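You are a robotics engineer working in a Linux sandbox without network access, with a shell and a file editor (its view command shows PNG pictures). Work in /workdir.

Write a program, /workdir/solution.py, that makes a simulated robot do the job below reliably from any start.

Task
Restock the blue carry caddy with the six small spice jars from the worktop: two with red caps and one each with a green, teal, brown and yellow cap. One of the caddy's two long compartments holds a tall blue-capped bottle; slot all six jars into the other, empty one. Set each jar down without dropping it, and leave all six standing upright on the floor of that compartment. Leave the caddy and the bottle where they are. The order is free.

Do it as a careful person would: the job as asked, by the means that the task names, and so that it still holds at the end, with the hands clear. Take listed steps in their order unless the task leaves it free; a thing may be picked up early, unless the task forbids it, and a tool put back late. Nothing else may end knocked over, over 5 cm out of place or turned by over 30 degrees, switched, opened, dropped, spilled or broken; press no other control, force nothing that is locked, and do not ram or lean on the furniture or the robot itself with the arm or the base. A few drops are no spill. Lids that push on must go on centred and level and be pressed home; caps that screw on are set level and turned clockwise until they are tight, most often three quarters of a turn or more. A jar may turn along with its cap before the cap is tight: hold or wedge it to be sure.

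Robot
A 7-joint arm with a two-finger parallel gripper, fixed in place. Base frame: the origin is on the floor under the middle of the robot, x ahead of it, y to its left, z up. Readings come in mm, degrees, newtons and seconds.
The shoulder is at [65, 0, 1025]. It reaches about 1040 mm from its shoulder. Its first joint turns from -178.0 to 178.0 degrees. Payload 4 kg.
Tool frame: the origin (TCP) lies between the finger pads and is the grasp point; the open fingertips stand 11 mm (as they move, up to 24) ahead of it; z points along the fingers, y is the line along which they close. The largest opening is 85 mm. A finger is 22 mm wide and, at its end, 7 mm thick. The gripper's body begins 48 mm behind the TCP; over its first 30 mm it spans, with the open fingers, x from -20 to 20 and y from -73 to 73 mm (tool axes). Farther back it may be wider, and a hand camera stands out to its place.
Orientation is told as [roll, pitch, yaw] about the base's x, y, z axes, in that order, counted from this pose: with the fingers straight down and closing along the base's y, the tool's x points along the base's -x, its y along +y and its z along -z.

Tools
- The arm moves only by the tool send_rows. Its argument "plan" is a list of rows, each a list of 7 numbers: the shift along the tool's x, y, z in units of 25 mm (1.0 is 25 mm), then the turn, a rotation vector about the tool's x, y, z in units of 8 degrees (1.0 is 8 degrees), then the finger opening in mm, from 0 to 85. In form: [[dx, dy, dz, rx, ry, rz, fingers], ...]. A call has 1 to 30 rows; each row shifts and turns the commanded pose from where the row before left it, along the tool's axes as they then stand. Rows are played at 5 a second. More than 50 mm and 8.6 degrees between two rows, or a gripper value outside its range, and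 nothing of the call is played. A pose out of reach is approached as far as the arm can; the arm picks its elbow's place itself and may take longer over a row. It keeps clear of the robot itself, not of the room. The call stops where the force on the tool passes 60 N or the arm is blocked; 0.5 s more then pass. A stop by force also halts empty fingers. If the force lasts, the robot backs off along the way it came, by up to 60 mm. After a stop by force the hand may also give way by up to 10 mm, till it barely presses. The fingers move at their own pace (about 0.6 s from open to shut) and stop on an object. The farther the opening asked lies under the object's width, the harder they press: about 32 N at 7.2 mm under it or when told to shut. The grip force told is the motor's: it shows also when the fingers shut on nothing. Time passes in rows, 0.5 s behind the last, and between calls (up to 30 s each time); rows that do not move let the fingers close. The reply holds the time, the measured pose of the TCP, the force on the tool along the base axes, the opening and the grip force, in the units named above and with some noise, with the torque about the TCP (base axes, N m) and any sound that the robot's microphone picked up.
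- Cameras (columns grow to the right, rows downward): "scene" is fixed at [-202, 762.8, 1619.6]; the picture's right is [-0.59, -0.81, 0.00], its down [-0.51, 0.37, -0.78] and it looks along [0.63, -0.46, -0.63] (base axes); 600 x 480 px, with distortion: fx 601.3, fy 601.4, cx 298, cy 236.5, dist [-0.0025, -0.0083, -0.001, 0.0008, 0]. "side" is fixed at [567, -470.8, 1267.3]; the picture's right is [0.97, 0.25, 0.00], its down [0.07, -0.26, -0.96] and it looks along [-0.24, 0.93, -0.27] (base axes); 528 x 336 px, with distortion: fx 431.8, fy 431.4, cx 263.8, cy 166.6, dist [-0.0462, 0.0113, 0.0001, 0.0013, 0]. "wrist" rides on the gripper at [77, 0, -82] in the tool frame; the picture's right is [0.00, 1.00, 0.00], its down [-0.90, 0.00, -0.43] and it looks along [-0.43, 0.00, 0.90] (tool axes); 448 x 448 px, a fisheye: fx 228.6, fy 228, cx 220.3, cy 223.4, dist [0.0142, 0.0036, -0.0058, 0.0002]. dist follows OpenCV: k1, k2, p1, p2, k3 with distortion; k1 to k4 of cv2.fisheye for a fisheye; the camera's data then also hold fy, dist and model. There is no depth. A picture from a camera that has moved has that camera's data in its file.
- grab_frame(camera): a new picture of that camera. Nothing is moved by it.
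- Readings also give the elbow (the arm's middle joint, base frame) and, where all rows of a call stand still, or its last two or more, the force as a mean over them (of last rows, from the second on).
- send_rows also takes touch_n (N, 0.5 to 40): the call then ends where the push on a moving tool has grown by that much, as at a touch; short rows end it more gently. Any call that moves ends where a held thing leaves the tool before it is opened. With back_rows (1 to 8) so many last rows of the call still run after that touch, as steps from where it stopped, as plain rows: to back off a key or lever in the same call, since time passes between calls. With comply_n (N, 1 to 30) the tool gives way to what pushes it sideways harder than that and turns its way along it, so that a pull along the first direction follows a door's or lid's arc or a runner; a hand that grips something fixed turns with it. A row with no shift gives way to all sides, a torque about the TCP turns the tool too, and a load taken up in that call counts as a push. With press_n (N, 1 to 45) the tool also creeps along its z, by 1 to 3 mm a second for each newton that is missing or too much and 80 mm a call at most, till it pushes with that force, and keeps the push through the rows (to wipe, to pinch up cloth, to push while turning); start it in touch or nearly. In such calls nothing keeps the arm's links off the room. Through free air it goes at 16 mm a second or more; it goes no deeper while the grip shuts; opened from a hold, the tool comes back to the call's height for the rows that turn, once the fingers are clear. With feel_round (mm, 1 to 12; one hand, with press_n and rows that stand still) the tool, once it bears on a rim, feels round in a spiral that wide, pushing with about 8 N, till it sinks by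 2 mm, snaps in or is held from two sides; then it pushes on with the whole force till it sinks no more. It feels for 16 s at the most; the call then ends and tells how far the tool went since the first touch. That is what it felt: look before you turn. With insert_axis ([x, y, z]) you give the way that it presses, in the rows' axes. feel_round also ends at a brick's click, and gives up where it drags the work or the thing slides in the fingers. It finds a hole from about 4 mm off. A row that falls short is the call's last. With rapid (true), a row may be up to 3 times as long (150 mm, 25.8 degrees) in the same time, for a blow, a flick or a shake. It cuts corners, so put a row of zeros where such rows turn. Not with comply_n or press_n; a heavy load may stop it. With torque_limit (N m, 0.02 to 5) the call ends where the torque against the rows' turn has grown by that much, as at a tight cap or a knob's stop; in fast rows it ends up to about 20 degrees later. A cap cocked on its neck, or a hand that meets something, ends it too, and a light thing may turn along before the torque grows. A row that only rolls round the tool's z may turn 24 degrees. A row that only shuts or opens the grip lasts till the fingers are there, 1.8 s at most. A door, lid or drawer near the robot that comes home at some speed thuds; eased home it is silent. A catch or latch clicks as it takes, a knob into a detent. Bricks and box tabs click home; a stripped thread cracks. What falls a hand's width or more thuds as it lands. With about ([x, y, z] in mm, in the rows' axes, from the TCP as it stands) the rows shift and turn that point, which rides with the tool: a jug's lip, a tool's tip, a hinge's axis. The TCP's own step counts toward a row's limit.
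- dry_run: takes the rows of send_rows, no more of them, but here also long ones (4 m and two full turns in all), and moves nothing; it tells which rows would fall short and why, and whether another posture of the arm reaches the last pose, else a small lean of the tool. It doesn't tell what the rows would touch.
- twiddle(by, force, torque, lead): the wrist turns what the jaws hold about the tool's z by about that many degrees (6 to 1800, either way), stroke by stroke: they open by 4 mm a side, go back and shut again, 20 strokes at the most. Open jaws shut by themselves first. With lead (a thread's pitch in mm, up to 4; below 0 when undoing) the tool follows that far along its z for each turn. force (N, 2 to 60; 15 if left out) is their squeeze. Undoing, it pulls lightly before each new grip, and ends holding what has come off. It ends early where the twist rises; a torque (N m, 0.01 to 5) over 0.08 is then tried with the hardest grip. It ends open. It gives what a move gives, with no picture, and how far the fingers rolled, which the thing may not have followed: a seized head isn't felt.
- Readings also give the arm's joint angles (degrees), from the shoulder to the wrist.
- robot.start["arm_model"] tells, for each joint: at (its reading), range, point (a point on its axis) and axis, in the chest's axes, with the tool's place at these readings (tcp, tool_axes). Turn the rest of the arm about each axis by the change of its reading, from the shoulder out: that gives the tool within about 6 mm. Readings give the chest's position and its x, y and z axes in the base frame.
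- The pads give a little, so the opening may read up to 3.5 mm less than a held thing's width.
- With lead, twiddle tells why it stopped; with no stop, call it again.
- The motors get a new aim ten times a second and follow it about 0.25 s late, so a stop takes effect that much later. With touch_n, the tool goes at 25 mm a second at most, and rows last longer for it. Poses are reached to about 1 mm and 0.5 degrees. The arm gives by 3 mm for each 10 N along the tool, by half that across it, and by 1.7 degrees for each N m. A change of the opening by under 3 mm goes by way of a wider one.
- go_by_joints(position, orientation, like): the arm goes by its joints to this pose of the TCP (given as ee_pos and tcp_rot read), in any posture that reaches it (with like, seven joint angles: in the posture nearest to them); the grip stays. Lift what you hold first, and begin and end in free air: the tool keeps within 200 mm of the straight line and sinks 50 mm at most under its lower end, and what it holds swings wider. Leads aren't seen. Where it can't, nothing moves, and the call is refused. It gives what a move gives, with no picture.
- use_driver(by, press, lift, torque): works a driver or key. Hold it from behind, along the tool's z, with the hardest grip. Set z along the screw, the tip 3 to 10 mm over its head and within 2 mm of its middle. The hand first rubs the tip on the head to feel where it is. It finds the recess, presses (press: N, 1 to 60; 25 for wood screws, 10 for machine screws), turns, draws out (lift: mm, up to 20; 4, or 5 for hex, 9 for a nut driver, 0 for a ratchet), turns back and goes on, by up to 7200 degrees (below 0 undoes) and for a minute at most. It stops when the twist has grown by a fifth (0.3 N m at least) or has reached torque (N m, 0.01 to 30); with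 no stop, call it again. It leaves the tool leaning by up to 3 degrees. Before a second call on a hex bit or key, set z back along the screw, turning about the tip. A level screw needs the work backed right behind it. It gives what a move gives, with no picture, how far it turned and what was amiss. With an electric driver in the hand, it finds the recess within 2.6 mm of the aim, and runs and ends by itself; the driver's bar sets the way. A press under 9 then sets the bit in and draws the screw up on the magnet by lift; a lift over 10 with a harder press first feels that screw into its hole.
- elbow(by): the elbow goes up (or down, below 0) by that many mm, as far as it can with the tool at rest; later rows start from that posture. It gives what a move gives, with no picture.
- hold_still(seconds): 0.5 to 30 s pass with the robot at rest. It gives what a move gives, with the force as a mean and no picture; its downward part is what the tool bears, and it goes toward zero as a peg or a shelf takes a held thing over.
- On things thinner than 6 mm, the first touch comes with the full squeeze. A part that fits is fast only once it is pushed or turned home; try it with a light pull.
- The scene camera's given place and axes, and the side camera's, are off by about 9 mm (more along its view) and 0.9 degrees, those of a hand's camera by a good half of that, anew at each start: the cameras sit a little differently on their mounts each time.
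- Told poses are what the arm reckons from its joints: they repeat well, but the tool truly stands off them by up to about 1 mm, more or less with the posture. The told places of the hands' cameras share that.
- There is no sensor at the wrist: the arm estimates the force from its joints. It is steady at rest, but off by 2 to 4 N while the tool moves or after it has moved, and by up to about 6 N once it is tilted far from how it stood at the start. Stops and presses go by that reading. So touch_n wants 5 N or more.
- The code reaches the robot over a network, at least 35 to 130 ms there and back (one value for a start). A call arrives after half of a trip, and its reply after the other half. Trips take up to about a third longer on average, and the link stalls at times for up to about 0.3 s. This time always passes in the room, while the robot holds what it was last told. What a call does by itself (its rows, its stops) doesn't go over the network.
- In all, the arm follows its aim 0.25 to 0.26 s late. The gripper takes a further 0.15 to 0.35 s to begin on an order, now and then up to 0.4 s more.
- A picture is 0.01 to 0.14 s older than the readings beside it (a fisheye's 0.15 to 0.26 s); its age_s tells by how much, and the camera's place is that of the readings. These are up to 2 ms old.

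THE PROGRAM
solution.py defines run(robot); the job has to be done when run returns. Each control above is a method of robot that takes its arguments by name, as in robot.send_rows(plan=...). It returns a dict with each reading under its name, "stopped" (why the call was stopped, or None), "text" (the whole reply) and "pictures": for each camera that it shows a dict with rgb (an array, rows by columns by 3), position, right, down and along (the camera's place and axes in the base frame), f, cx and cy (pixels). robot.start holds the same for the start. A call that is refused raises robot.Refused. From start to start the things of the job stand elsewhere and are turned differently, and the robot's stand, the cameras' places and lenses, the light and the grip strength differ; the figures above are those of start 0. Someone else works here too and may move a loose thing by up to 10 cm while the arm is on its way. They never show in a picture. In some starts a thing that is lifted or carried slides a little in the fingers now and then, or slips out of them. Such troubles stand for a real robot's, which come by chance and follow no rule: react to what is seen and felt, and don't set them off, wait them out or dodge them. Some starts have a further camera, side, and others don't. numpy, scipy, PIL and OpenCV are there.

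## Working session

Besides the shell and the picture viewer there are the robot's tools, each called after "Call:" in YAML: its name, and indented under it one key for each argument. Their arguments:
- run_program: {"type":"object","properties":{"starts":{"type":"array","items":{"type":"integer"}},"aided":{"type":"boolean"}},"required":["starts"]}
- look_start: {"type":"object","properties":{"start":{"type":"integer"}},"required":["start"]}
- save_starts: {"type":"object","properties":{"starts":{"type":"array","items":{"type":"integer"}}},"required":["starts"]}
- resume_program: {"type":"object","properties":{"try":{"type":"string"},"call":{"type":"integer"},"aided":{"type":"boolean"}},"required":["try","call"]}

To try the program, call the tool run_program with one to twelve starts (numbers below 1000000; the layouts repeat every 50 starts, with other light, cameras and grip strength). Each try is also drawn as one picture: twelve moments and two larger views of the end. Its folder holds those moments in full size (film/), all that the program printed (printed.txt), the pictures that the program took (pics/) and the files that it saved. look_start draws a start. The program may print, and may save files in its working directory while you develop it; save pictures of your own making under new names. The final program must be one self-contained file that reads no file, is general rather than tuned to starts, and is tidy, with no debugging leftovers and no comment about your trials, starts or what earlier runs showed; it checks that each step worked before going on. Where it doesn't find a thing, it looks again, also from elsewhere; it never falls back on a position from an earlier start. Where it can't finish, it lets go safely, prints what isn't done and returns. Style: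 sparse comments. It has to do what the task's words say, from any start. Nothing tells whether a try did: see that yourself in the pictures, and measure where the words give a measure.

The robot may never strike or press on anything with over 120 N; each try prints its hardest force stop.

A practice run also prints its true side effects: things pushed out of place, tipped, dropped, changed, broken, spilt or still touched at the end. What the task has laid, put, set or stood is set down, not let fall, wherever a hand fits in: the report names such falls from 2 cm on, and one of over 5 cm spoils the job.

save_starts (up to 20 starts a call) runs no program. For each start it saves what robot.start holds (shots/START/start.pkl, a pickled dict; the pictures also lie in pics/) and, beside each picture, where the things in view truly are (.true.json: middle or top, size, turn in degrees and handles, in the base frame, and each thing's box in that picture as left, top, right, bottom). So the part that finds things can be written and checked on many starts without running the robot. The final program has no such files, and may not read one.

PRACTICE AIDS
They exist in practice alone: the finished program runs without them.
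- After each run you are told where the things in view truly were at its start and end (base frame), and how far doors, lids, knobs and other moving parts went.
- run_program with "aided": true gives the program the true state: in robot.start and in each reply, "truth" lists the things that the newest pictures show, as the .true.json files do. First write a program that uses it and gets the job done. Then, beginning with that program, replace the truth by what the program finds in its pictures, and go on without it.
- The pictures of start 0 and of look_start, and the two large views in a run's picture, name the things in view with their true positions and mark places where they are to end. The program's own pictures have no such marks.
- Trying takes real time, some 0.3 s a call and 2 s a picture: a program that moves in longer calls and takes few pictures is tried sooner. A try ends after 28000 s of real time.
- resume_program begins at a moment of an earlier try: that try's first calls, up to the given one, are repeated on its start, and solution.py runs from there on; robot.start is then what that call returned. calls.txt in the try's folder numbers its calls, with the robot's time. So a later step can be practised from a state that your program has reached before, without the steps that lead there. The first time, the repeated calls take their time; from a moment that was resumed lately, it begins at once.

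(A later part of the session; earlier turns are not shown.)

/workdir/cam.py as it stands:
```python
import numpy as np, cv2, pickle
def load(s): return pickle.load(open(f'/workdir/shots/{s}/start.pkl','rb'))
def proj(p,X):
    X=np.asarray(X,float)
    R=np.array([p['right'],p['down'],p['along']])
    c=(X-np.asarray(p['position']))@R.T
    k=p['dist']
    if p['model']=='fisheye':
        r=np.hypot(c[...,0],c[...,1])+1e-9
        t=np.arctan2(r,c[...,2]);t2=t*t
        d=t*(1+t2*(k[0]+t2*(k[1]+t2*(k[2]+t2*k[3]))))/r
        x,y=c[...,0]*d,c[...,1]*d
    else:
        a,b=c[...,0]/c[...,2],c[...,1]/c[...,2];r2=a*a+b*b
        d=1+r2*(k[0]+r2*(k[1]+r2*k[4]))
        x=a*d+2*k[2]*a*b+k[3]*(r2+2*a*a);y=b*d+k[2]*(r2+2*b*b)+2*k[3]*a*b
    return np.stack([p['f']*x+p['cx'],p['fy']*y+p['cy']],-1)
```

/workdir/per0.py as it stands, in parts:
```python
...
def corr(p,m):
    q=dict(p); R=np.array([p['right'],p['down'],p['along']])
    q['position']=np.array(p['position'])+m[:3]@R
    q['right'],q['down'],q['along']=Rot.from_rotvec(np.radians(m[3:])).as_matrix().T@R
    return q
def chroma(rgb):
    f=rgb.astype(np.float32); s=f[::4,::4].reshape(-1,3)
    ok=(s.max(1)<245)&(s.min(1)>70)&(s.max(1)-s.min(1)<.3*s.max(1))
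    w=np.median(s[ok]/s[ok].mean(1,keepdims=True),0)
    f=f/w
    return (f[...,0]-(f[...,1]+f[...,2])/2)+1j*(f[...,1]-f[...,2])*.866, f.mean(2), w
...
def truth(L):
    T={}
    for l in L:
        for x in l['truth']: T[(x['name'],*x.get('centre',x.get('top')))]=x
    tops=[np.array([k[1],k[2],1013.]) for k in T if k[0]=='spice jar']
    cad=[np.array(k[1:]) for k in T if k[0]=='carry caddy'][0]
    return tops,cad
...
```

```bash
cd /workdir; mkdir -p src; cat > src/a_head.py <<'E'
"""Stand six spice jars in the empty compartment of the carry caddy.

Lengths are in mm and angles in degrees, in the robot's base frame unless noted.
"""
from dataclasses import dataclass, field
from functools import lru_cache

import cv2
import numpy as np
from scipy.ndimage import map_coordinates
from scipy.optimize import least_squares
from scipy.spatial.transform import Rotation

UP = np.array([0.0, 0.0, 1.0])
USUAL_WORKTOP = 910.0  # only seeds the measurement of the real height

CAPS = {"red": 2, "green": 1, "teal": 1, "brown": 1, "yellow": 1}
# hue, hue tolerance, least chroma
COLOURS = {"red": (0, 11, 30), "brown": (22, 11, 12), "yellow": (46, 11, 40),
           "green": (130, 26, 14), "teal": (-174, 18, 18), "blue": (-138, 17, 10)}
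JAR_H, JAR_R, CAP_H, CAP_R = 103.0, 21.5, 18.0, 19.5

# Caddy frame: u along the divider, v towards the empty compartment, z up from the worktop.
RIM = (180.0, 130.0, 30.0)  # half length, half width, corner radius
FLOOR = (160.0, 110.0, 18.0)
RIM_H, FLOOR_H, HANDLE_H, BOTTLE_H, DIVIDER = 115.0, 4.0, 211.0, 240.0, 6.0
SLOTS = [(124, 50), (64, 54), (6, 60), (-90, 38), (-48, 77), (-127, 75)]

GRIP_DEPTH = 10.0  # the cap's middle lies this far ahead of the TCP
WIDE, RELEASE = 58.0, 47.0


def unit(v):
    return v / np.linalg.norm(v, axis=-1, keepdims=True)


def turn(vector):
    return Rotation.from_rotvec(np.radians(vector)).as_matrix()


def heading(azimuth):
    return np.array([np.cos(np.radians(azimuth)), np.sin(np.radians(azimuth)), 0.0])


def azimuth_of(v):
    return np.degrees(np.arctan2(v[1], v[0]))


def wrap(angle):
    return (angle + 180) % 360 - 180


def apart(a, b):
    return np.hypot(a[0] - b[0], a[1] - b[1])


def hand_axes(azimuth, lean):
    """Fingers leaning from straight down towards `azimuth`, with the camera uppermost."""
    c, s = np.cos(np.radians(lean)), np.sin(np.radians(lean))
    return turn(azimuth * UP) @ np.array([[c, 0, s], [0, -1, 0], [s, 0, -c]])


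def tool_pose(reply):
    rpy = Rotation.from_euler("xyz", reply["tcp_rot"], degrees=True).as_matrix()
    return np.array(reply["ee_pos"], float), rpy @ np.diag([-1.0, 1.0, -1.0])


def slab(outline, half_width, step):
    """Points on a y-z outline drawn out along x."""
    corners = np.array(outline, float)
    edge = np.vstack([np.linspace(a, b, int(np.linalg.norm(b - a) / step) + 1, endpoint=False)
                      for a, b in zip(corners, np.roll(corners, -1, 0))])
    return np.array([[x, y, z] for y, z in edge for x in (-half_width, 0, half_width)])


@lru_cache(maxsize=None)
def hand_parts(opening):
    """Surface points of the hand's convex parts in the tool frame; the first seven show in its camera."""
    y = opening / 2
    swing = np.arcsin((y - 5.6) / 57.5)
    z = 57.5 * np.cos(swing) - 44
    ky, kz = 30.6 + 31.8 * np.cos(0.57 - swing), -83.5 + 31.8 * np.sin(0.57 - swing)
    finger = [slab([(y, z + 11), (y + 7.5, z + 11), (y + 8, z - 27), (y, z - 27)], 11, 4),
              slab([(y + 2, z - 27), (y + 10, z - 25), (y + 28, z - 34), (y + 32, z - 40),
                    (ky + 6, kz), (ky, kz - 6), (ky - 6, kz), (y + 18, z - 42)], 13.5, 8),
              slab([(y + 2, z - 33), (y + 8, z - 27), (y + 14, z - 33), (20, -80), (7, -75)], 19.5, 8)]
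    palm = slab([(-20, -62), (20, -62), (40, -85), (38, -105), (-38, -105), (-40, -85)], 16, 10)
    boxes = [slab([(-w, near), (w, near), (w, far), (-w, far)], half, 14) + [x, 0, 0]
             for x, half, w, near, far in ((-42, 13, 22, -83, -124), (81, 16, 15, -82, -115),
                                           (57, 23, 48, -135, -162))]
    wrist = np.array([r * heading(a) - d * UP for a in range(0, 360, 18)
                      for d, r in ((100, 38), (125, 38), (150, 39), (190, 40), (240, 42), (290, 48), (340, 48))])
    return finger + [part * [1, -1, 1] for part in finger] + [palm] + boxes + [wrist]


E
cat > src/b_see.py <<'E'
# ---------------------------------------------------------------- seeing

class View:
    """A picture with its geometry. `mount` holds the camera's shift and turn off its told place."""

    def __init__(self, picture, mount=None, reply=None):
        self.picture = picture
        self.mount = np.zeros(6) if mount is None else mount
        rgb = picture["rgb"].astype(np.float32)
        self.free = np.zeros(rgb.shape[:2], np.uint8)
        self.free[3:-3, 3:-3] = 1
        if picture["model"] == "fisheye":
            rows, cols = np.indices(self.free.shape)
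            self.free[np.hypot(cols - picture["cx"], rows - picture["cy"]) > 1.04 * picture["f"]] = 0
        if reply is not None:
            self.mask_hand(reply)
        rgb /= self.white(rgb[self.free > 0][::7])
        self.light = rgb.mean(2)
        self.chroma = rgb[..., 0] - (rgb[..., 1] + rgb[..., 2]) / 2 + 0.866j * (rgb[..., 1] - rgb[..., 2])
        self.masks = {}

    @staticmethod
    def white(pixels):
        white = np.ones(3, np.float32)
        pixels = pixels[(pixels.max(1) < 250) & (pixels.min(1) > 50)]
        for spread in (0.5, 0.25, 0.15):
            balanced = pixels / white
            grey = pixels[np.ptp(balanced, axis=1) < spread * balanced.max(1)]
            if len(grey) > 50:
                white = np.median(grey / grey.mean(1, keepdims=True), 0)
        return white

    def mask_hand(self, reply):
        position, axes = tool_pose(reply)
        hand = np.zeros_like(self.free)
        for part in hand_parts(round(reply["opening"]))[:7]:
            pixels = self.project(position + part @ axes.T)
            cv2.fillConvexPoly(hand, cv2.convexHull(np.round(pixels).astype(np.int32)), 1)
        size = 9 if self.mount.any() else 25
        self.free[cv2.dilate(hand, np.ones((size, size), np.uint8)) > 0] = 0

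    def frame(self):
        axes = np.array([self.picture[k] for k in ("right", "down", "along")], float)
        return self.picture["position"] + self.mount[:3] @ axes, turn(self.mount[3:]).T @ axes

    @property
    def eye(self):
        return self.frame()[0]

    def project(self, points):
        eye, axes = self.frame()
        x, y, z = np.moveaxis((points - eye) @ axes.T, -1, 0)
        p, k = self.picture, self.picture["dist"]
        if p["model"] == "fisheye":
            r = np.hypot(x, y) + 1e-9
            t = np.minimum(np.arctan2(r, z), 1.6)
            scale = t * (1 + k[0] * t**2 + k[1] * t**4 + k[2] * t**6 + k[3] * t**8) / r
            x, y = x * scale, y * scale
        else:
            x, y = (np.clip(c / np.maximum(z, 1e-3), -1.5, 1.5) for c in (x, y))
            r2 = x * x + y * y
            scale = 1 + r2 * (k[0] + r2 * (k[1] + r2 * k[4]))
            x, y = (x * scale + 2 * k[2] * x * y + k[3] * (r2 + 2 * x * x),
                    y * scale + 2 * k[3] * x * y + k[2] * (r2 + 2 * y * y))
        return np.stack([p["f"] * x + p["cx"], p["fy"] * y + p["cy"]], -1)

    def sees(self, pixels):
        return sample(self.free, pixels, order=0) > 0

    def colour(self, name):
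        if name not in self.masks:
            hue, tolerance, least = COLOURS[name]
            c = cv2.blur(self.chroma.real, (3, 3)) + 1j * cv2.blur(self.chroma.imag, (3, 3))
            off = np.abs(wrap(np.degrees(np.angle(c)) - hue))
            self.masks[name] = ((off < tolerance) & (np.abs(c) > np.maximum(least, 0.16 * self.light))
                                ).astype(np.float32)
        return self.masks[name]

    def edges(self, colour, points, tangents, outward, reach):
        """Where `colour` ends near each outline point: pixels, image normals, (visible, found)."""
        pixels = self.project(points)
        along = self.project(points + 0.1 * tangents) - pixels
        normals = unit(np.stack([along[:, 1], -along[:, 0]], 1) + 1e-12)
        normals *= np.where(((self.project(points + 0.1 * outward) - pixels) * normals).sum(1) < 0, -1, 1)[:, None]
        steps = np.arange(-reach - 2, reach + 2.01, 0.25)
        line = pixels[:, None] + normals[:, None] * steps[:, None]
        c = sample(self.chroma, line) * np.exp(-1j * np.radians(COLOURS[colour][0]))
        likeness = np.maximum(c.real - 1.7 * np.abs(c.imag), 0)
        drop, steps = likeness[:, :-8] - likeness[:, 8:], steps[4:-4]
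        near = np.abs(steps - steps[drop.argmax(1)][:, None]) < 2
        change = np.abs(c[:, :-8] - c[:, 8:]) * near
        weight = np.maximum(change - 0.6 * change.max(1, keepdims=True), 0) + 1e-9
        shift = (weight * steps).sum(1) / weight.sum(1)
        visible = self.sees(pixels) & self.sees(pixels + 2 * normals) & self.sees(pixels - 2 * normals)
        found = visible & (drop.max(1) > 0.35 * COLOURS[colour][2])
        return pixels + normals * shift[:, None], normals, visible, found


def sample(image, pixels, order=1):
    return map_coordinates(image, [pixels[..., 1], pixels[..., 0]], order=order)


def ring(axis, count):
    first = unit(np.cross(axis, [0.0, 0.0, 1.0] if abs(axis[2]) < 0.7 else [1.0, 0.0, 0.0]))
    angles = np.arange(count)[:, None] * 2 * np.pi / count
    return np.cos(angles) * first + np.sin(angles) * np.cross(axis, first)


def rounded_outline(size, step=10):
    """Points and outward normals of a rounded rectangle."""
    a, b, r = size
    corners = np.array([[a - r, b - r, 0], [r - a, b - r, 0], [r - a, r - b, 0], [a - r, r - b, 0]])
    points, normals = [], []
    for i, corner in enumerate(corners):
        following = corners[(i + 1) % 4]
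        side = np.linspace(corner, following, int(np.linalg.norm(following - corner) / step))
        for centre, angle in [(corner, t) for t in (18, 36, 54, 72)] + [(c, 90) for c in side]:
            normals.append(heading(90 * i + angle))
            points.append(centre + r * normals[-1])
    return np.array(points), np.array(normals)


@dataclass(eq=False)
class Jar:
    colour: str
    top: np.ndarray  # middle of the cap's top face
    axis: np.ndarray = field(default_factory=UP.copy)
    support: float = 0.0

    @property
    def origin(self):
        return self.top

    def moved(self, shift, twist):
        return Jar(self.colour, self.top + shift, turn(twist) @ self.axis)

    def outline(self, eye):
        outward = ring(self.axis, 48)
        side_shows = ((eye - self.top - CAP_R * outward) * outward).sum(1) > 0
        lower = side_shows if (eye - self.top) @ self.axis > 0 else ~side_shows
        # the cap's edges are rounded, the upper one more so
        points = self.top + outward * np.where(lower, CAP_R - 0.5, CAP_R - 1.0)[:, None]
        points -= np.outer(lower, CAP_H * self.axis)
        return points, np.cross(self.axis, outward), outward + np.outer(0.5 - lower, self.axis)

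    def fill(self, view):
        """Share of the cap's outline that is filled with its colour."""
        points = self.outline(view.eye)[0]
        middle = self.top - CAP_H / 2 * self.axis
        pixels = view.project(np.vstack([middle + k * (points - middle) for k in (0.35, 0.65, 0.85)]))
        seen = view.sees(pixels)
        return sample(view.colour(self.colour), pixels)[seen].mean() if seen.any() else 0.0


@dataclass(eq=False)
class Caddy:
    origin: np.ndarray
    axes: np.ndarray  # rows u, v, z
    support: float = 0.0
    colour = "blue"

    def local(self, points):
        return (points - self.origin) @ self.axes.T

    def world(self, points):
        return self.origin + np.asarray(points, float) @ self.axes

    def moved(self, shift, twist):
        return Caddy(self.origin + shift, self.axes @ turn(twist).T)

    def outline(self, eye):
        points, outward = rounded_outline(RIM)
        points += RIM_H * UP
        sight = self.local(eye) - points
        wall_hidden = (sight * (outward - 0.1 * UP)).sum(1) < 0
        points, outward = points[wall_hidden], outward[wall_hidden] @ self.axes
        return self.world(points), np.cross(UP, outward), outward


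class Outline:
    """The edge points found for one thing in one view."""

    def __init__(self, view, thing, reach):
        points, tangents, outward = thing.outline(view.eye)
        pixels, normals, visible, found = view.edges(thing.colour, points, tangents, outward, reach)
        self.view, self.origin, self.visible = view, thing.origin, int(visible.sum())
        self.offsets, self.pixels, self.normals = points[found] - thing.origin, pixels[found], normals[found]

    def errors(self, shift=0.0, twist=(0.0, 0.0, 0.0)):
        points = self.origin + shift + self.offsets @ turn(twist).T
        return ((self.view.project(points) - self.pixels) * self.normals).sum(1)


def support(view, thing):
    """Share of the visible outline that lies on an edge of the thing's colour, and its count of points."""
    outline = Outline(view, thing, 2)
    return (np.abs(outline.errors()) < 1.1).sum() / max(outline.visible, 16), outline.visible


def fit(views, thing, shifts, twists=(), reaches=(6, 3, 2)):
    """Slide the thing along `shifts` and turn it about `twists` until its outline meets the edges."""
    shifts, twists = np.reshape(shifts, (-1, 3)), np.reshape(twists, (-1, 3))
    n = len(shifts)
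    for reach in reaches:
        outlines = [Outline(view, thing, reach) for view in views]

        def errors(x):
            return np.concatenate([o.errors(x[:n] @ shifts, x[n:] @ twists) for o in outlines] + [0.03 * x])

        x = least_squares(errors, np.zeros(n + len(twists)), loss="cauchy", f_scale=reach / 4, max_nfev=20).x
        thing = thing.moved(x[:n] @ shifts, x[n:] @ twists)
    thing.support = max(support(view, thing)[0] for view in views)
    return thing


LEVEL = np.eye(3)[:2]


def plan_grid(centre, half, step, height):
    xs = np.arange(-half, half + step / 2, step)
    x, y = np.meshgrid(centre[0] + xs, centre[1] + xs)
    return np.stack([x, y, np.full_like(x, height)], -1)


def disc(radius):
    xs = np.arange(-int(radius), int(radius) + 1)
    inside = (np.hypot(*np.meshgrid(xs, xs)) <= radius).astype(np.float32)
    return inside / inside.sum()


def colour_peaks(view, grid, step, colours, count=5):
    """Cap-sized patches of each colour on a level grid."""
    pixels = view.project(grid)
    seen = view.sees(pixels)
    for colour in colours:
        patch = sample(view.colour(colour), pixels) * seen
        inner = cv2.filter2D(patch, -1, disc(17 / step))
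        score = inner - 0.5 * cv2.filter2D(patch, -1, disc(36 / step))
        for _ in range(count):
            row, col = np.unravel_index(score.argmax(), score.shape)
            if score[row, col] < 0.3:
                break
            yield colour, grid[row, col]
            cv2.circle(score, (int(col), int(row)), int(30 / step), 0, -1)


def standing_jars(view, height, centre, half, colours=CAPS):
    """Caps that show as level discs of the right size with their tops at `height`."""
    jars = []
    for colour, point in colour_peaks(view, plan_grid(centre, half, 3.0, height - CAP_H / 2), 3.0, colours):
        jar = fit([view], Jar(colour, point + CAP_H / 2 * UP), LEVEL)
        if jar.support > 0.55 and jar.fill(view) > 0.6 and all(apart(jar.top, j.top) > 25 for j in jars):
            jars.append(jar)
    return jars


def rough_caddy(views, worktop):
    """The rim-sized rectangle that is most surely blue in all views, or None."""
    step = 8.0
    grid = plan_grid((0, 0), 1200, step, worktop + RIM_H)
    votes = np.zeros(grid.shape[:2], np.float32)
    for view in views:
        pixels = view.project(grid)
        votes += view.sees(pixels) * (1.5 * sample(view.colour("blue"), pixels) - 0.5) / len(views)
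    patch = plan_grid((0, 0), 28 * step, step, 0)
    best = (0.2, None)
    for yaw in range(0, 180, 5):
        axes = turn(yaw * UP).T
        inside = (np.abs(patch @ axes.T)[..., :2] <= RIM[:2]).all(-1).astype(np.float32)
        score = cv2.filter2D(votes, -1, inside / inside.sum(), borderType=cv2.BORDER_CONSTANT)
        if score.max() > best[0]:
            best = score.max(), Caddy(grid.reshape(-1, 3)[score.argmax()] - RIM_H * UP, axes)
    return best[1]


def calibrate(views, mount, jars, caddy):
    """Adjust the camera's mount, the worktop's height and all places together; returns jars and caddy."""
    things = jars + [caddy]
    for reach in (7, 4, 2):
        outlines = [(i, Outline(view, thing, reach)) for view in views for i, thing in enumerate(things)]
        outlines = [(i, o) for i, o in outlines if len(o.pixels) > max(0.6 * o.visible, 20)]

        def motion(x, i):
            return np.array([x[8 + 2 * i], x[9 + 2 * i], x[6]]), x[7] * UP * (i == len(jars))

        def errors(x):
            mount[:] = x[:6]
            priors = x * np.r_[[0.15] * 3, [1.5] * 3, [0.01] * (len(x) - 6)]
            return np.concatenate([o.errors(*motion(x, i)) for i, o in outlines] + [priors])

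        x = least_squares(errors, np.r_[mount, np.zeros(2 + 2 * len(things))],
                          loss="cauchy", f_scale=reach / 4, max_nfev=25).x
        mount[:] = x[:6]
        things = [thing.moved(*motion(x, i)) for i, thing in enumerate(things)]
    return things[:-1], things[-1]


E
cat > t6.py <<'E'
import pickle,time,sys
exec(open('src/a_head.py').read()+open('src/b_see.py').read())
from per0 import truth
for s in (0,6,11,13):
    L=pickle.load(open(f'runs/005_start{s}/log.pkl','rb')); tops,cad=truth(L)
    mount=np.zeros(6);t=time.time()
    V=[View(l['pic'],mount,dict(ee_pos=l['pos'],tcp_rot=l['rot'],opening=l['opening'])) for l in L]
    J=[]
    for v in V:
        js=standing_jars(v,1013,v.eye,450)
        print('  ',[(j.colour[:3],round(j.support,2),round(float(j.fill(v)),2),round(min(apart(j.top,x) for x in tops))) for j in js])
        J+=js
    c=rough_caddy(V,910); print(c.origin-cad,azimuth_of(c.axes[0]),time.time()-t)
    c=fit(V,c,LEVEL,UP,(10,6,3)); print(c.origin-cad,azimuth_of(c.axes[0]),c.support)
    js=[]
    for j in sorted(J,key=lambda j:-j.support):
        if all(apart(j.top,k.top)>25 for k in js) and sum(apart(j.top,k.top)<15 for k in J)>1: js.append(j)
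    js,c=calibrate(V,mount,js,c)
    print(s,np.round(mount,2),np.round(pickle.load(open(f'm{s}.pkl','rb')),2),time.time()-t)
    print([np.round(j.top-min(tops,key=lambda x:apart(x,j.top)),1).tolist() for j in js],np.round(c.origin-cad,1),azimuth_of(c.axes[0]),[round(support(v,c)[0],2) for v in V])
    print([np.round(o.errors().mean(),2) for o in [Outline(v,c,3) for v in V] if len(o.pixels)])
    print(np.mean(np.concatenate([Outline(v,j,2).errors() for v in V for j in js])))
E
python3 t6.py 2>&1 | sed 's/np.float64//g'
```

```text
   [('red', (1.0), 1.0, 2), ('red', (1.0), 1.0, 4), ('gre', (0.77), 1.0, 2), ('tea', (1.0), 1.0, 3), ('bro', (0.94), 1.0, 2), ('bro', (0.69), 0.96, 125), ('yel', (1.0), 1.0, 2)]
   [('red', (1.0), 1.0, 3), ('red', (1.0), 1.0, 4), ('gre', (0.88), 0.97, 3), ('tea', (0.94), 1.0, 2), ('bro', (0.94), 1.0, 1), ('bro', (0.67), 0.96, 99), ('bro', (0.58), 1.0, 219), ('yel', (1.0), 1.0, 0)]
   [('red', (1.0), 1.0, 2), ('red', (1.0), 1.0, 2), ('gre', (0.91), 0.96, 3), ('tea', (1.0), 1.0, 1), ('bro', (1.0), 1.0, 1), ('bro', (0.76), 1.0, 249), ('bro', (0.62), 1.0, 209), ('bro', (0.65), 0.92, 104), ('yel', (0.85), 1.0, 2)]
   [('red', (0.96), 1.0, 1), ('red', (1.0), 1.0, 3), ('gre', (0.9), 0.98, 1), ('tea', (0.98), 1.0, 1), ('bro', (1.0), 1.0, 2), ('bro', (0.69), 0.91, 108), ('yel', (0.92), 1.0, 1)]
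   [('red', (1.0), 1.0, 1), ('red', (1.0), 1.0, 4), ('gre', (0.94), 1.0, 1), ('tea', (1.0), 1.0, 2), ('bro', (0.98), 1.0, 2), ('bro', (0.6), 0.66, 312), ('bro', (0.62), 0.97, 113), ('yel', (1.0), 1.0, 2)]
   [('red', (1.0), 1.0, 3), ('red', (1.0), 1.0, 5), ('gre', (0.92), 1.0, 2), ('tea', (1.0), 1.0, 4), ('bro', (1.0), 1.0, 4), ('yel', (1.0), 1.0, 3)]
   [('red', (1.0), 1.0, 3), ('red', (0.62), 0.73, 35), ('gre', (1.0), 1.0, 3), ('tea', (1.0), 1.0, 4), ('bro', (1.0), 1.0, 4), ('bro', (0.58), 0.84, 48), ('bro', (0.6), 0.97, 148), ('yel', (1.0), 1.0, 3)]
   [('bro', (0.6), 0.97, 154), ('yel', (0.6), 1.0, 617)]
   [('red', (1.0), 1.0, 3), ('gre', (1.0), 1.0, 4), ('tea', (1.0), 1.0, 4), ('bro', (1.0), 1.0, 4), ('yel', (1.0), 1.0, 4), ('yel', (0.58), 1.0, 624)]
[  -6.    6. -105.] 45.00000000000001 2.3322508335113525
[  -0.97795552    0.16650264 -105.        ] 44.59754067621359 0.75
0 [ 4.84  0.08  3.54 -0.11 -0.29 -0.06] [ 3.18 -0.2   3.19 -0.07 -0.24 -0.19] 6.439828634262085
[[0.9, -1.8, 0.2], [1.5, -1.4, 0.2], [1.1, -1.5, 0.2], [0.8, -1.3, 0.2], [1.3, -1.3, 0.2], [0.5, -1.3, 0.2], [122.9, -11.7, 0.2], [100.5, 8.8, 0.2], [146.8, 48.1, 0.2], [572.9, -232.7, 0.2]] [ 1.000e-01 -2.100e+00 -1.048e+02] 44.76316505977771 [(0.83), (0.0), (0.0), (0.0), (0.52), (0.96), (0.94), (0.85), (1.0)]
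[(-0.73), (-0.69), (-0.34), (-0.34), (-0.45), (-0.21)]
0.14588571112112744
   [('red', (1.0), 1.0, 6), ('red', (1.0), 1.0, 8), ('gre', (1.0), 1.0, 6), ('tea', (1.0), 1.0, 7), ('bro', (0.93), 1.0, 7), ('bro', (0.56), 0.96, 125), ('yel', (1.0), 1.0, 10)]
   [('red', (1.0), 1.0, 5), ('gre', (0.96), 1.0, 3), ('tea', (1.0), 1.0, 4), ('bro', (0.67), 0.94, 100), ('yel', (1.0), 1.0, 5)]
   [('red', (1.0), 1.0, 5), ('red', (1.0), 1.0, 6), ('gre', (0.98), 1.0, 3), ('tea', (0.94), 1.0, 5), ('bro', (0.77), 1.0, 5), ('bro', (0.67), 0.93, 107), ('yel', (1.0), 1.0, 5)]
   [('red', (1.0), 1.0, 6), ('gre', (0.94), 1.0, 3), ('tea', (0.98), 1.0, 4), ('bro', (0.85), 1.0, 5), ('bro', (0.69), 0.7, 294), ('bro', (0.73), 0.94, 111), ('yel', (1.0), 1.0, 6), ('yel', (0.57), 0.8, 297)]
   [('red', (0.81), 1.0, 6), ('gre', (0.96), 1.0, 5), ('tea', (1.0), 1.0, 6), ('bro', (0.88), 1.0, 6), ('yel', (1.0), 1.0, 9)]
   [('red', (1.0), 1.0, 5), ('red', (1.0), 1.0, 10), ('gre', (1.0), 1.0, 6), ('tea', (1.0), 1.0, 7), ('bro', (0.67), 0.93, 134), ('yel', (1.0), 1.0, 12)]
   [('gre', (1.0), 1.0, 11), ('bro', (0.65), 0.88, 163), ('yel', (1.0), 1.0, 17), ('yel', (0.58), 1.0, 644)]
   [('red', (0.88), 1.0, 659), ('bro', (0.74), 0.81, 214), ('yel', (0.58), 0.9, 644)]
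   [('red', (1.0), 1.0, 11), ('red', (0.9), 1.0, 654), ('gre', (1.0), 1.0, 11), ('tea', (1.0), 1.0, 12), ('bro', (1.0), 1.0, 12), ('bro', (0.6), 0.89, 173), ('yel', (0.56), 1.0, 647), ('yel', (1.0), 1.0, 17)]
[  -4.   10. -105.] 45.00000000000001 2.1910693645477295
[  -2.69933565    2.33160908 -105.        ] 44.89087389604165 0.8076923076923077
6 [ 2.97 -1.07  4.77  0.17  0.27  0.03] [ 2.57 -1.2   4.25  0.12  0.34  0.08] 5.135462045669556
[[-0.4, 0.4, -0.0], [0.8, -0.4, -0.0], [0.2, 0.3, -0.0], [-0.4, 0.2, -0.0], [-0.5, -0.3, -0.0], [0.8, 1.2, -0.0], [653.9, 38.1, -0.0], [105.8, -21.0, -0.0], [160.2, -66.4, -0.0], [627.1, -160.5, -0.0]] [ 1.00e-01  1.00e+00 -1.05e+02] 44.88548417130159 [(0.92), (0.0), (0.62), (0.25), (0.85), (0.45), (0.99), (1.0), (1.0)]
[(-0.18), (0.02), (0.34), (-0.53), (-1.29), (-0.23), (-0.05), (-0.12)]
0.16125148177918924
   [('red', (0.92), 1.0, 10), ('red', (0.96), 1.0, 11), ('gre', (0.81), 1.0, 11), ('gre', (0.6), 1.0, 167), ('tea', (0.71), 1.0, 9), ('bro', (0.75), 0.99, 12), ('bro', (0.56), 0.94, 83), ('yel', (1.0), 1.0, 10)]
   [('red', (1.0), 1.0, 11), ('red', (1.0), 1.0, 9), ('gre', (1.0), 1.0, 9), ('tea', (0.75), 1.0, 10), ('bro', (0.83), 1.0, 11), ('bro', (0.69), 0.99, 62)]
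   [('red', (1.0), 1.0, 11), ('red', (0.98), 1.0, 10), ('gre', (1.0), 1.0, 10), ('tea', (0.73), 1.0, 10), ('bro', (0.92), 1.0, 11), ('bro', (0.65), 0.97, 72), ('yel', (1.0), 1.0, 9)]
   [('red', (1.0), 1.0, 11), ('red', (0.96), 1.0, 10), ('gre', (0.98), 1.0, 9), ('tea', (0.69), 1.0, 10), ('bro', (0.98), 1.0, 10), ('bro', (0.77), 0.93, 74), ('bro', (0.56), 0.93, 253), ('yel', (0.65), 0.7, 280), ('yel', (1.0), 1.0, 10)]
   [('red', (0.91), 0.99, 9), ('red', (0.71), 1.0, 12), ('gre', (0.94), 1.0, 11), ('gre', (0.56), 0.96, 155), ('tea', (1.0), 1.0, 12), ('bro', (0.65), 0.95, 11), ('bro', (0.56), 0.92, 75), ('yel', (1.0), 1.0, 9)]
   [('red', (1.0), 1.0, 11), ('gre', (0.98), 1.0, 9), ('tea', (1.0), 1.0, 10), ('bro', (0.96), 1.0, 8), ('yel', (1.0), 1.0, 10)]
   [('red', (0.84), 1.0, 606), ('red', (0.88), 0.9, 18), ('gre', (0.92), 1.0, 11), ('tea', (1.0), 1.0, 15), ('bro', (0.71), 0.87, 14), ('bro', (0.6), 0.99, 131)]
   [('red', (0.77), 1.0, 607)]
   [('red', (0.85), 1.0, 12), ('red', (0.77), 1.0, 609), ('gre', (0.79), 1.0, 13), ('tea', (0.77), 0.97, 10), ('bro', (0.58), 0.91, 126), ('bro', (0.83), 0.7, 829), ('yel', (1.0), 1.0, 12), ('yel', (0.56), 1.0, 623)]
[ -12.    2. -105.] 45.00000000000001 2.806250810623169
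[ -11.04572412   -2.3019788  -105.        ] 44.89999401204534 0.9901960784313726
11 [ 0.94 -4.08  1.46  0.85  0.09  0.24] [ 0.94 -4.37 -0.03  0.91  0.04  0.19] 6.468618392944336
[[-0.3, -0.2, -1.2], [0.3, -1.0, -1.2], [-0.1, 0.2, -1.2], [-0.2, -1.2, -1.2], [-0.3, -1.0, -1.2], [0.2, -1.7, -1.2], [620.0, 89.0, -1.2], [69.6, 27.6, -1.2], [-57.0, 175.8, -1.2]] [   0.2    0.3 -106.2] 44.78518588485766 [(0.92), (0.0), (0.62), (0.31), (0.88), (0.49), (0.95), (1.0), (1.0)]
[(0.0), (1.66), (0.11), (0.59), (-0.3), (-1.11), (-0.3), (-0.12), (-0.23)]
0.33942600921947597
   [('red', (0.98), 1.0, 3), ('red', (1.0), 1.0, 4), ('gre', (0.98), 1.0, 4), ('tea', (1.0), 1.0, 1), ('bro', (0.98), 1.0, 4), ('bro', (0.58), 0.96, 144), ('yel', (1.0), 1.0, 2)]
   [('red', (1.0), 1.0, 4), ('gre', (0.94), 1.0, 7), ('gre', (0.58), 0.95, 197), ('tea', (1.0), 1.0, 5), ('bro', (0.71), 0.91, 125), ('bro', (0.9), 1.0, 6), ('bro', (0.62), 1.0, 180), ('yel', (1.0), 1.0, 4)]
   [('red', (1.0), 1.0, 4), ('gre', (1.0), 1.0, 6), ('tea', (1.0), 1.0, 5), ('bro', (1.0), 1.0, 5), ('bro', (0.58), 0.91, 126), ('bro', (0.58), 0.97, 167), ('yel', (1.0), 1.0, 3)]
   [('red', (1.0), 1.0, 4), ('red', (1.0), 0.93, 6), ('gre', (1.0), 1.0, 6), ('tea', (1.0), 1.0, 4), ('bro', (0.98), 1.0, 6), ('bro', (0.56), 0.92, 132), ('bro', (0.62), 0.91, 241), ('yel', (1.0), 1.0, 3)]
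   [('red', (1.0), 1.0, 4), ('red', (1.0), 0.93, 5), ('gre', (0.96), 1.0, 5), ('tea', (1.0), 1.0, 2), ('bro', (0.92), 1.0, 4), ('yel', (1.0), 1.0, 3)]
   [('red', (1.0), 1.0, 5), ('red', (1.0), 1.0, 2), ('gre', (1.0), 1.0, 4), ('tea', (1.0), 1.0, 1), ('bro', (0.92), 1.0, 3), ('bro', (0.77), 0.89, 148), ('yel', (1.0), 1.0, 1)]
   [('red', (0.9), 1.0, 3), ('red', (1.0), 1.0, 3), ('gre', (1.0), 1.0, 3), ('tea', (1.0), 1.0, 3), ('bro', (0.75), 1.0, 4), ('bro', (0.56), 0.93, 160), ('yel', (1.0), 1.0, 4)]
   [('red', (0.81), 1.0, 4), ('bro', (0.6), 1.0, 118), ('bro', (0.58), 1.0, 177)]
   [('red', (0.77), 1.0, 2), ('red', (1.0), 1.0, 1), ('gre', (1.0), 1.0, 2), ('tea', (1.0), 1.0, 3), ('bro', (0.94), 1.0, 1), ('yel', (1.0), 1.0, 3)]
[  -1.    2. -105.] 45.00000000000001 2.350437879562378
[   1.4437592    -2.62099509 -105.        ] 44.97813756664802 0.9444444444444444
13 [-3.16 -3.17  3.05 -0.46 -0.08  0.01] [-3.48 -3.95  1.9  -0.42  0.    0.07] 9.86797046661377
[[-1.1, -0.2, -0.5], [-1.2, -1.1, -0.5], [-1.0, -1.6, -0.5], [-0.9, -1.4, -0.5], [-0.5, -0.9, -0.5], [-1.1, -1.4, -0.5], [123.4, 42.1, -0.5], [106.6, -53.7, -0.5], [107.2, 134.7, -0.5]] [-5.000e-01 -1.000e-01 -1.055e+02] 44.99505944447853 [(0.98), (0.0), (0.0), (0.0), (0.75), (0.94), (0.95), (0.97), (0.96)]
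[(-0.22), (-0.84), (-0.31), (-0.21), (-0.24), (-0.2)]
0.23584972681415048
```

```bash
cd /workdir; ls src; cat > src/c_plan.py <<'E'
# ---------------------------------------------------------------- planning

BASE, UPPER_ARM, FOREARM, WRIST_TO_TCP = np.array([60.0, 0.0, 1025.0]), 420.8, 314.4, 309.5
CARRY = 145.0  # height of a carried jar's foot over the worktop
LEANS = range(0, 50, 5)
AMPLE = 10.0  # more clearance than this earns nothing


def wrist_of(position, axes):
    return position - WRIST_TO_TCP * axes[:, 2] - BASE


def posture(position, axes):
    """Shoulder, elbow and wrist bend with the elbow up, and the hand's turn away from the arm's plane."""
    wrist = wrist_of(position, axes)
    span = np.clip(np.linalg.norm(wrist), 120, UPPER_ARM + FOREARM)
    shoulder = (np.arctan2(np.hypot(*wrist[:2]), wrist[2])
                - np.arccos(min(1, (UPPER_ARM**2 + span**2 - FOREARM**2) / (2 * UPPER_ARM * span))))
    elbow = np.arccos(min(1, (span**2 - UPPER_ARM**2 - FOREARM**2) / (2 * UPPER_ARM * FOREARM)))
    forearm = heading(azimuth_of(wrist)) * np.sin(shoulder + elbow) + UP * np.cos(shoulder + elbow)
    twist = wrap(azimuth_of(axes[:, 1]) + 90 - azimuth_of(wrist))
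    return *np.degrees([shoulder, elbow, np.arccos(forearm @ axes[:, 2])]), twist


def strain(position, axes):
    """Zero for a comfortable pose, infinite out of reach. Near upright the upper arm's joints swing wildly."""
    shoulder, elbow, bend, twist = posture(position, axes)
    if not (20 < elbow < 138 and 15 < bend < 112 and abs(twist) < 135):
        return np.inf
    return max(0, 12 - shoulder) + 0.1 * max(0, 30 - elbow) + 0.02 * max(0, abs(twist) - 80)


def grip_pose(top, azimuth, lean):
    axes = hand_axes(azimuth, lean)
    return top - CAP_H / 2 * UP - GRIP_DEPTH * axes[:, 2], axes


def beyond(sideways, above):
    """Signed distance to a solid, from the signed distances to its side and its top."""
    return np.hypot(np.maximum(sideways, 0), np.maximum(above, 0)) + np.minimum(np.maximum(sideways, above), 0)


def outside(points, size):
    return beyond(np.abs(points[..., 0]) - size[0] + size[2], np.abs(points[..., 1]) - size[1] + size[2]) - size[2]


def caddy_gap(caddy, points):
    p = caddy.local(points)
    u, v, z = np.abs(p[:, 0]), p[:, 1], p[:, 2]
    inner = outside(p, FLOOR) - 14 * np.clip(z / RIM_H, 0, 1)
    wall = beyond(np.maximum(-inner, outside(p, RIM)), z - RIM_H - 1)
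    divider = beyond(np.maximum(np.abs(v) - DIVIDER, u - RIM[0]),
                     np.maximum(z - HANDLE_H, 0.63 * (z - HANDLE_H) + 0.78 * (u - 102)))
    bottle = beyond(np.maximum(np.abs(v + 60) - 40, u - 150), z - BOTTLE_H)
    return min(wall.min(), divider.min(), bottle.min())


def jar_gap(jar, points):
    offsets = points - jar.top
    along = offsets @ jar.axis
    radial = np.linalg.norm(offsets - np.outer(along, jar.axis), axis=1)
    cap = beyond(radial - CAP_R, np.maximum(along, -along - JAR_H))
    return min(cap.min(), beyond(radial - JAR_R, np.maximum(along + 23, -along - JAR_H)).min())


@lru_cache(maxsize=None)
def hand_points(opening):
    return np.vstack(hand_parts(opening))


def clearance(position, axes, opening, caddy, jars):
    points = position + hand_points(opening) @ axes.T
    low = points[points[:, 2] < caddy.origin[2] + JAR_H + 40]
    gaps = [jar_gap(jar, low) for jar in jars if len(low) and apart(jar.top, position) < 170]
    return min([caddy_gap(caddy, points)] + gaps)


def best_grips(top, opening, caddy, jars, leans=LEANS):
    """For each lean, the worth and azimuth of the best way to hold a standing jar and lift it straight up."""
    grips = {}
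    outward = azimuth_of(top - BASE)
    for lean in leans:
        for azimuth in outward + np.arange(-120, 121, 7.5):
            position, axes = grip_pose(top, azimuth, lean)
            cost = max(strain(position, axes), strain(position + CARRY * UP, axes))
            if cost < 25:
                gap = clearance(position, axes, opening, caddy, jars)
                worth = min(gap, AMPLE) + 0.02 * min(gap, 30) - 0.4 * cost - 0.002 * abs(azimuth - outward)
                if gap > 2 and worth > grips.get(lean, (-np.inf,))[0]:
                    grips[lean] = worth, azimuth
    return grips


def room_at(spot, others):
    """Gap between a jar at `spot` (u, v) and the compartment's walls or the jars at `others`."""
    gaps = [-outside(np.array(spot), FLOOR), spot[1] - DIVIDER] + [apart(spot, o) - JAR_R for o in others]
    return min(gaps) - JAR_R


def open_slots(taken):
    slots = list(SLOTS)
    for spot in taken:
        if slots:
            slots.remove(min(slots, key=lambda slot: apart(slot, spot)))
    return slots


def spots_to_try(taken):
    """Places for the next jar: the planned slots, then small shifts of them, then any gap."""
    slots = open_slots(taken)
    for i, (u, v) in enumerate(slots):
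        if room_at((u, v), taken) > 6:
            yield u, v
        shifted = [(u + du, v + dv) for du in range(-15, 16, 3) for dv in range(-15, 16, 3)]
        best = max(shifted, key=lambda s: min(room_at(s, taken + slots[i + 1:]), AMPLE) - 0.05 * apart(s, (u, v)))
        if room_at(best, taken) > 4:
            yield best
    grid = [(u, v) for u in range(-130, 131, 10) for v in range(35, 86, 10)]
    yield from sorted((s for s in grid if room_at(s, taken) > 3), key=lambda s: -room_at(s, taken))[:25]


def swing(start, end):
    """Poses from one to the other with the wrist going round the robot and the hand turning evenly."""
    (p0, a0), (p1, a1) = start, end
    w0, w1 = wrist_of(p0, a0), wrist_of(p1, a1)
    round_by = wrap(azimuth_of(w1) - azimuth_of(w0))
    yaw = round_by + posture(p1, a1)[3] - posture(p0, a0)[3]
    rest = Rotation.from_matrix(a0.T @ turn(-yaw * UP) @ a1).as_rotvec(degrees=True)

    def pose(t):
        axes = turn(t * yaw * UP) @ a0 @ turn(t * rest)
        wrist = (heading(azimuth_of(w0) + t * round_by) * ((1 - t) * np.hypot(*w0[:2]) + t * np.hypot(*w1[:2]))
                 + UP * ((1 - t) * w0[2] + t * w1[2]))
        position = BASE + wrist + WRIST_TO_TCP * axes[:, 2]
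        position[2] = (1 - t) * p0[2] + t * p1[2]
        return position, axes

    return [pose(t) for t in np.linspace(0, 1, 13)[1:]]


E
cat > src/d_arm.py <<'E'
# ---------------------------------------------------------------- moving

class Trouble(Exception):
    """A step did not work out."""


class Arm:
    def __init__(self, robot):
        self.robot, self.reply = robot, robot.start
        self.opening = 85.0
        self.mount = np.zeros(6)

    @property
    def pose(self):
        return tool_pose(self.reply)

    @property
    def holding(self):
        return self.opening == 0 and self.reply["opening"] > 25

    def rows(self, poses, step, ease):
        poses = [self.pose] + list(poses)
        points = np.array([p for p, _ in poses])
        turns = [Rotation.from_matrix(a.T @ b).as_rotvec(degrees=True) for (_, a), (_, b) in zip(poses, poses[1:])]
        lengths = np.maximum(np.linalg.norm(np.diff(points, axis=0), axis=1) / step,
                             np.linalg.norm(turns, axis=1) / 7.5) + 1e-6
        marks = np.r_[0, np.cumsum(lengths)]
        count = int(marks[-1]) + (4 if ease else 1)
        speed = np.minimum(np.minimum(np.arange(count) + 1, count - np.arange(count)), 3 if ease else 1)
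        position, axes = poses[0]
        rows = []
        for mark in np.cumsum(speed) / speed.sum() * marks[-1]:
            i = min(np.searchsorted(marks, mark) - 1, len(turns) - 1)
            t = (mark - marks[i]) / lengths[i]
            next_position, next_axes = points[i] + t * (points[i + 1] - points[i]), poses[i][1] @ turn(t * turns[i])
            rotation = Rotation.from_matrix(axes.T @ next_axes).as_rotvec(degrees=True)
            rows.append([*((next_position - position) @ axes / 25).tolist(), *(rotation / 8).tolist(), self.opening])
            position, axes = next_position, next_axes
        return rows

    def play(self, rows, **options):
        for i in range(0, len(rows), 30):
            self.reply = self.robot.send_rows(plan=rows[i:i + 30], **options)
            if self.reply["stopped"] or "out of reach" in self.reply["text"]:
                return False
        return True

    def still(self, count):
        return [[0.0] * 6 + [self.opening]] * count

    def near(self, pose, distance=5.0, angle=2.0):
        position, axes = self.pose
        return (np.linalg.norm(position - pose[0]) < distance
                and np.degrees(Rotation.from_matrix(axes.T @ pose[1]).magnitude()) < angle)

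    def follow(self, poses, step=36.0):
        """Go through the poses and come to rest."""
        self.play(self.rows(poses, step, True) + self.still(2))
        if self.reply["stopped"]:
            raise Trouble(self.reply["stopped"])
        if not self.near(poses[-1]):
            raise Trouble("the arm fell short")

    def feel(self, pose, step, force):
        """Go straight to the pose; False if something is touched on the way."""
        return self.play(self.rows([pose], step, False), touch_n=force)

    def fingers(self, opening):
        self.opening = float(opening)
        self.play(self.still(1))

    def by_joints(self, pose):
        """Reach a pose high in free air with the elbow up and the joints unwound."""
        shoulder, elbow, bend, twist = posture(*pose)
        like = [azimuth_of(wrist_of(*pose)), shoulder, 0, elbow, 0, bend, twist]
        rpy = Rotation.from_matrix(pose[1] @ np.diag([-1.0, 1.0, -1.0])).as_euler("xyz", degrees=True)
        self.reply = self.robot.go_by_joints(position=pose[0].tolist(), orientation=rpy.tolist(),
                                             like=[float(a) for a in like])
        self.play(self.still(1))

    def look(self):
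        picture = self.robot.grab_frame(camera="wrist")["pictures"]["wrist"]
        return View(picture, self.mount, self.reply)


E
cat > t7.py <<'E'
import pickle,time,sys,json
exec(''.join(open(f'src/{f}.py').read() for f in ('a_head','b_see','c_plan')))
for cad in ([721,198,910],[580,198,910],[650,128,910],[650,269,910],[615,163,910]):
    c=Caddy(np.array(cad,float),turn(45*UP).T);J=[];t=time.time()
    for s in SLOTS:
        top=c.world([*s,107]);g=best_grips(top,RELEASE,c,J)
        print(cad,s,{k:(round(v[0],1),round(v[1])) for k,v in g.items()})
        J.append(Jar('red',top))
    print(time.time()-t)
for p in ([363,163],[334,217],[218,307],[279,670],[47,556],[605,418],[220,739]):
    g=best_grips(np.array([*p,1013.]),WIDE,c,[]);print(p,{k:(round(v[0],1),round(v[1]-azimuth_of(np.array(p)-BASE[:2]))) for k,v in g.items()})
E
python3 t7.py | sed 's/np.float64//g'
```

```text
a_head.py
b_see.py
[721, 198, 910] (124, 50) {35: ((5.5), 9), 40: ((10.0), -6), 45: ((8.3), -13)}
[721, 198, 910] (64, 54) {30: ((10.2), 0), 35: ((9.6), 0), 40: ((8.4), -7), 45: ((6.6), -30)}
[721, 198, 910] (6, 60) {20: ((8.5), 6), 25: ((10.2), -1), 30: ((9.0), -1), 35: ((7.1), -9), 40: ((6.4), -39), 45: ((6.4), -39)}
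[721, 198, 910] (-90, 38) {25: ((4.6), -22), 30: ((10.1), -44), 35: ((10.2), -44), 40: ((10.2), -44), 45: ((10.2), -44)}
[721, 198, 910] (-48, 77) {10: ((4.9), 28), 15: ((6.0), 36), 20: ((5.0), -17), 25: ((3.9), 43), 30: ((5.0), -54), 35: ((4.4), -54), 40: ((3.8), -47)}
[721, 198, 910] (-127, 75) {0: ((8.5), 17), 5: ((10.2), 17), 10: ((9.3), 10), 15: ((7.9), 32), 20: ((6.1), 40), 25: ((3.9), 40)}
0.26962924003601074
[580, 198, 910] (124, 50) {20: ((10.0), -8), 25: ((10.2), -8), 30: ((10.2), -8), 35: ((10.2), -8), 40: ((10.2), -8), 45: ((8.4), -16)}
[580, 198, 910] (64, 54) {20: ((5.7), 6), 25: ((10.2), -2), 30: ((10.2), 6), 35: ((10.1), -2), 40: ((8.6), -39), 45: ((8.3), -39)}
[580, 198, 910] (6, 60) {15: ((2.5), 12), 20: ((7.7), 4), 25: ((10.2), 4), 30: ((9.6), -3), 35: ((6.7), -41), 40: ((6.7), -41), 45: ((6.6), -41)}
[580, 198, 910] (-90, 38) {25: ((4.6), -39), 30: ((10.0), -47), 35: ((10.1), -47), 40: ((10.1), -47), 45: ((10.1), -39)}
[580, 198, 910] (-48, 77) {0: ((6.5), 79), 5: ((5.0), 27), 10: ((5.2), 34), 15: ((5.7), 34), 20: ((5.1), -11), 25: ((4.9), -56), 30: ((5.2), -56), 35: ((4.1), -48), 40: ((4.1), -48)}
[580, 198, 910] (-127, 75) {0: ((9.3), 143), 5: ((9.2), 16), 10: ((7.0), 8), 15: ((4.1), -44), 20: ((3.8), -37), 25: ((2.4), -44)}
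0.38381099700927734
[650, 128, 910] (124, 50) {25: ((10.2), -9), 30: ((10.2), -9), 35: ((10.2), -9), 40: ((10.2), -9), 45: ((8.4), -16)}
[650, 128, 910] (64, 54) {20: ((6.4), 5), 25: ((10.2), -3), 30: ((10.2), 5), 35: ((10.2), -3), 40: ((8.6), -40), 45: ((8.2), -40)}
[650, 128, 910] (6, 60) {20: ((8.4), 10), 25: ((10.2), 3), 30: ((8.9), -5), 35: ((7.1), -5), 40: ((6.8), -42), 45: ((6.4), -42)}
[650, 128, 910] (-90, 38) {25: ((4.6), -27), 30: ((10.1), -42), 35: ((10.2), -42), 40: ((10.2), -42), 45: ((10.2), -42)}
[650, 128, 910] (-48, 77) {0: ((6.5), 76), 5: ((7.8), -104), 10: ((5.7), 31), 15: ((5.5), -6), 20: ((5.8), 39), 25: ((5.2), -59), 30: ((4.9), -59), 35: ((4.8), -51), 40: ((3.1), -44)}
[650, 128, 910] (-127, 75) {0: ((7.8), 19), 5: ((10.2), 19), 10: ((9.2), 12), 15: ((6.8), 34), 20: ((5.8), -41), 25: ((3.1), -41)}
0.3548605442047119
[650, 269, 910] (124, 50) {35: ((10.0), 1), 40: ((10.2), -6), 45: ((8.4), -14)}
[650, 269, 910] (64, 54) {25: ((10.1), 1), 30: ((10.2), 1), 35: ((9.6), 1), 40: ((8.5), -7), 45: ((6.5), -29)}
[650, 269, 910] (6, 60) {20: ((8.8), 7), 25: ((10.2), 0), 30: ((8.8), 0), 35: ((7.4), -8), 40: ((6.2), -38), 45: ((6.1), -38)}
[650, 269, 910] (-90, 38) {25: ((4.6), -20), 30: ((10.0), -43), 35: ((10.1), -43), 40: ((10.1), -35), 45: ((10.1), -35)}
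[650, 269, 910] (-48, 77) {5: ((4.6), 82), 10: ((5.3), 30), 15: ((5.5), 37), 20: ((5.4), 37), 25: ((4.8), -53), 30: ((4.9), -53), 35: ((4.9), -53), 40: ((3.3), -45)}
[650, 269, 910] (-127, 75) {0: ((9.7), 147), 5: ((10.2), 20), 10: ((9.1), 12), 15: ((8.0), 35), 20: ((5.9), -40), 25: ((3.7), -40)}
0.3001728057861328
[615, 163, 910] (124, 50) {20: ((8.6), -5), 25: ((10.2), -12), 30: ((10.2), -5), 35: ((10.2), -12), 40: ((10.2), -12), 45: ((8.3), -12)}
[615, 163, 910] (64, 54) {20: ((6.4), 1), 25: ((10.2), 1), 30: ((10.2), 1), 35: ((9.5), 1), 40: ((8.4), -6), 45: ((8.2), -36)}
[615, 163, 910] (6, 60) {20: ((8.7), 7), 25: ((10.2), 0), 30: ((8.8), 0), 35: ((7.3), -8), 40: ((6.3), -38), 45: ((6.2), -38)}
[615, 163, 910] (-90, 38) {25: ((4.6), -37), 30: ((10.1), -45), 35: ((10.2), -45), 40: ((10.2), -45), 45: ((10.1), -45)}
[615, 163, 910] (-48, 77) {0: ((5.8), 81), 5: ((5.8), -99), 10: ((5.1), 29), 15: ((5.8), 36), 20: ((5.1), -16), 25: ((4.9), -54), 30: ((5.1), -54), 35: ((4.6), -54), 40: ((3.6), -46)}
[615, 163, 910] (-127, 75) {0: ((8.6), 17), 5: ((10.2), 17), 10: ((8.0), 10), 15: ((5.3), -43), 20: ((4.2), -43), 25: ((2.7), -43), 30: ((-3.3), 47)}
0.37148523330688477
[363, 163] {0: ((7.4), -38), 5: ((7.7), 120), 10: ((8.5), 120), 15: ((9.4), 120), 20: ((9.8), 120), 25: ((9.7), 112), 30: ((9.8), -105), 35: ((9.9), -98), 40: ((10.0), -90), 45: ((9.9), -90)}
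[334, 217] {0: ((7.8), 0), 5: ((8.0), 120), 10: ((8.8), -120), 15: ((9.7), -120), 20: ((10.0), -112), 25: ((10.0), 105), 30: ((10.1), -98), 35: ((10.1), -98), 40: ((10.1), -90), 45: ((10.1), -90)}
[218, 307] {0: ((7.5), 0), 5: ((7.7), -120), 10: ((8.6), -120), 15: ((9.5), 120), 20: ((9.9), -120), 25: ((10.0), -105), 30: ((10.0), -105), 35: ((10.1), -98), 40: ((10.1), -90), 45: ((10.1), -90)}
[279, 670] {25: ((10.6), 0), 30: ((10.6), 0), 35: ((10.6), 0), 40: ((10.6), 0), 45: ((10.6), -8)}
[47, 556] {0: ((10.6), 0), 5: ((10.6), 0), 10: ((10.6), 0), 15: ((10.6), 0), 20: ((10.6), 0), 25: ((10.6), 0), 30: ((10.6), -15), 35: ((10.5), -30), 40: ((10.5), -38), 45: ((10.5), -38)}
[605, 418] {20: ((10.0), -8), 25: ((10.4), -30), 30: ((10.4), -45), 35: ((10.4), -52), 40: ((10.4), -52), 45: ((10.5), -60)}
[220, 739] {30: ((10.4), 0), 35: ((10.6), 0), 40: ((10.6), 0), 45: ((10.6), 0)}
```

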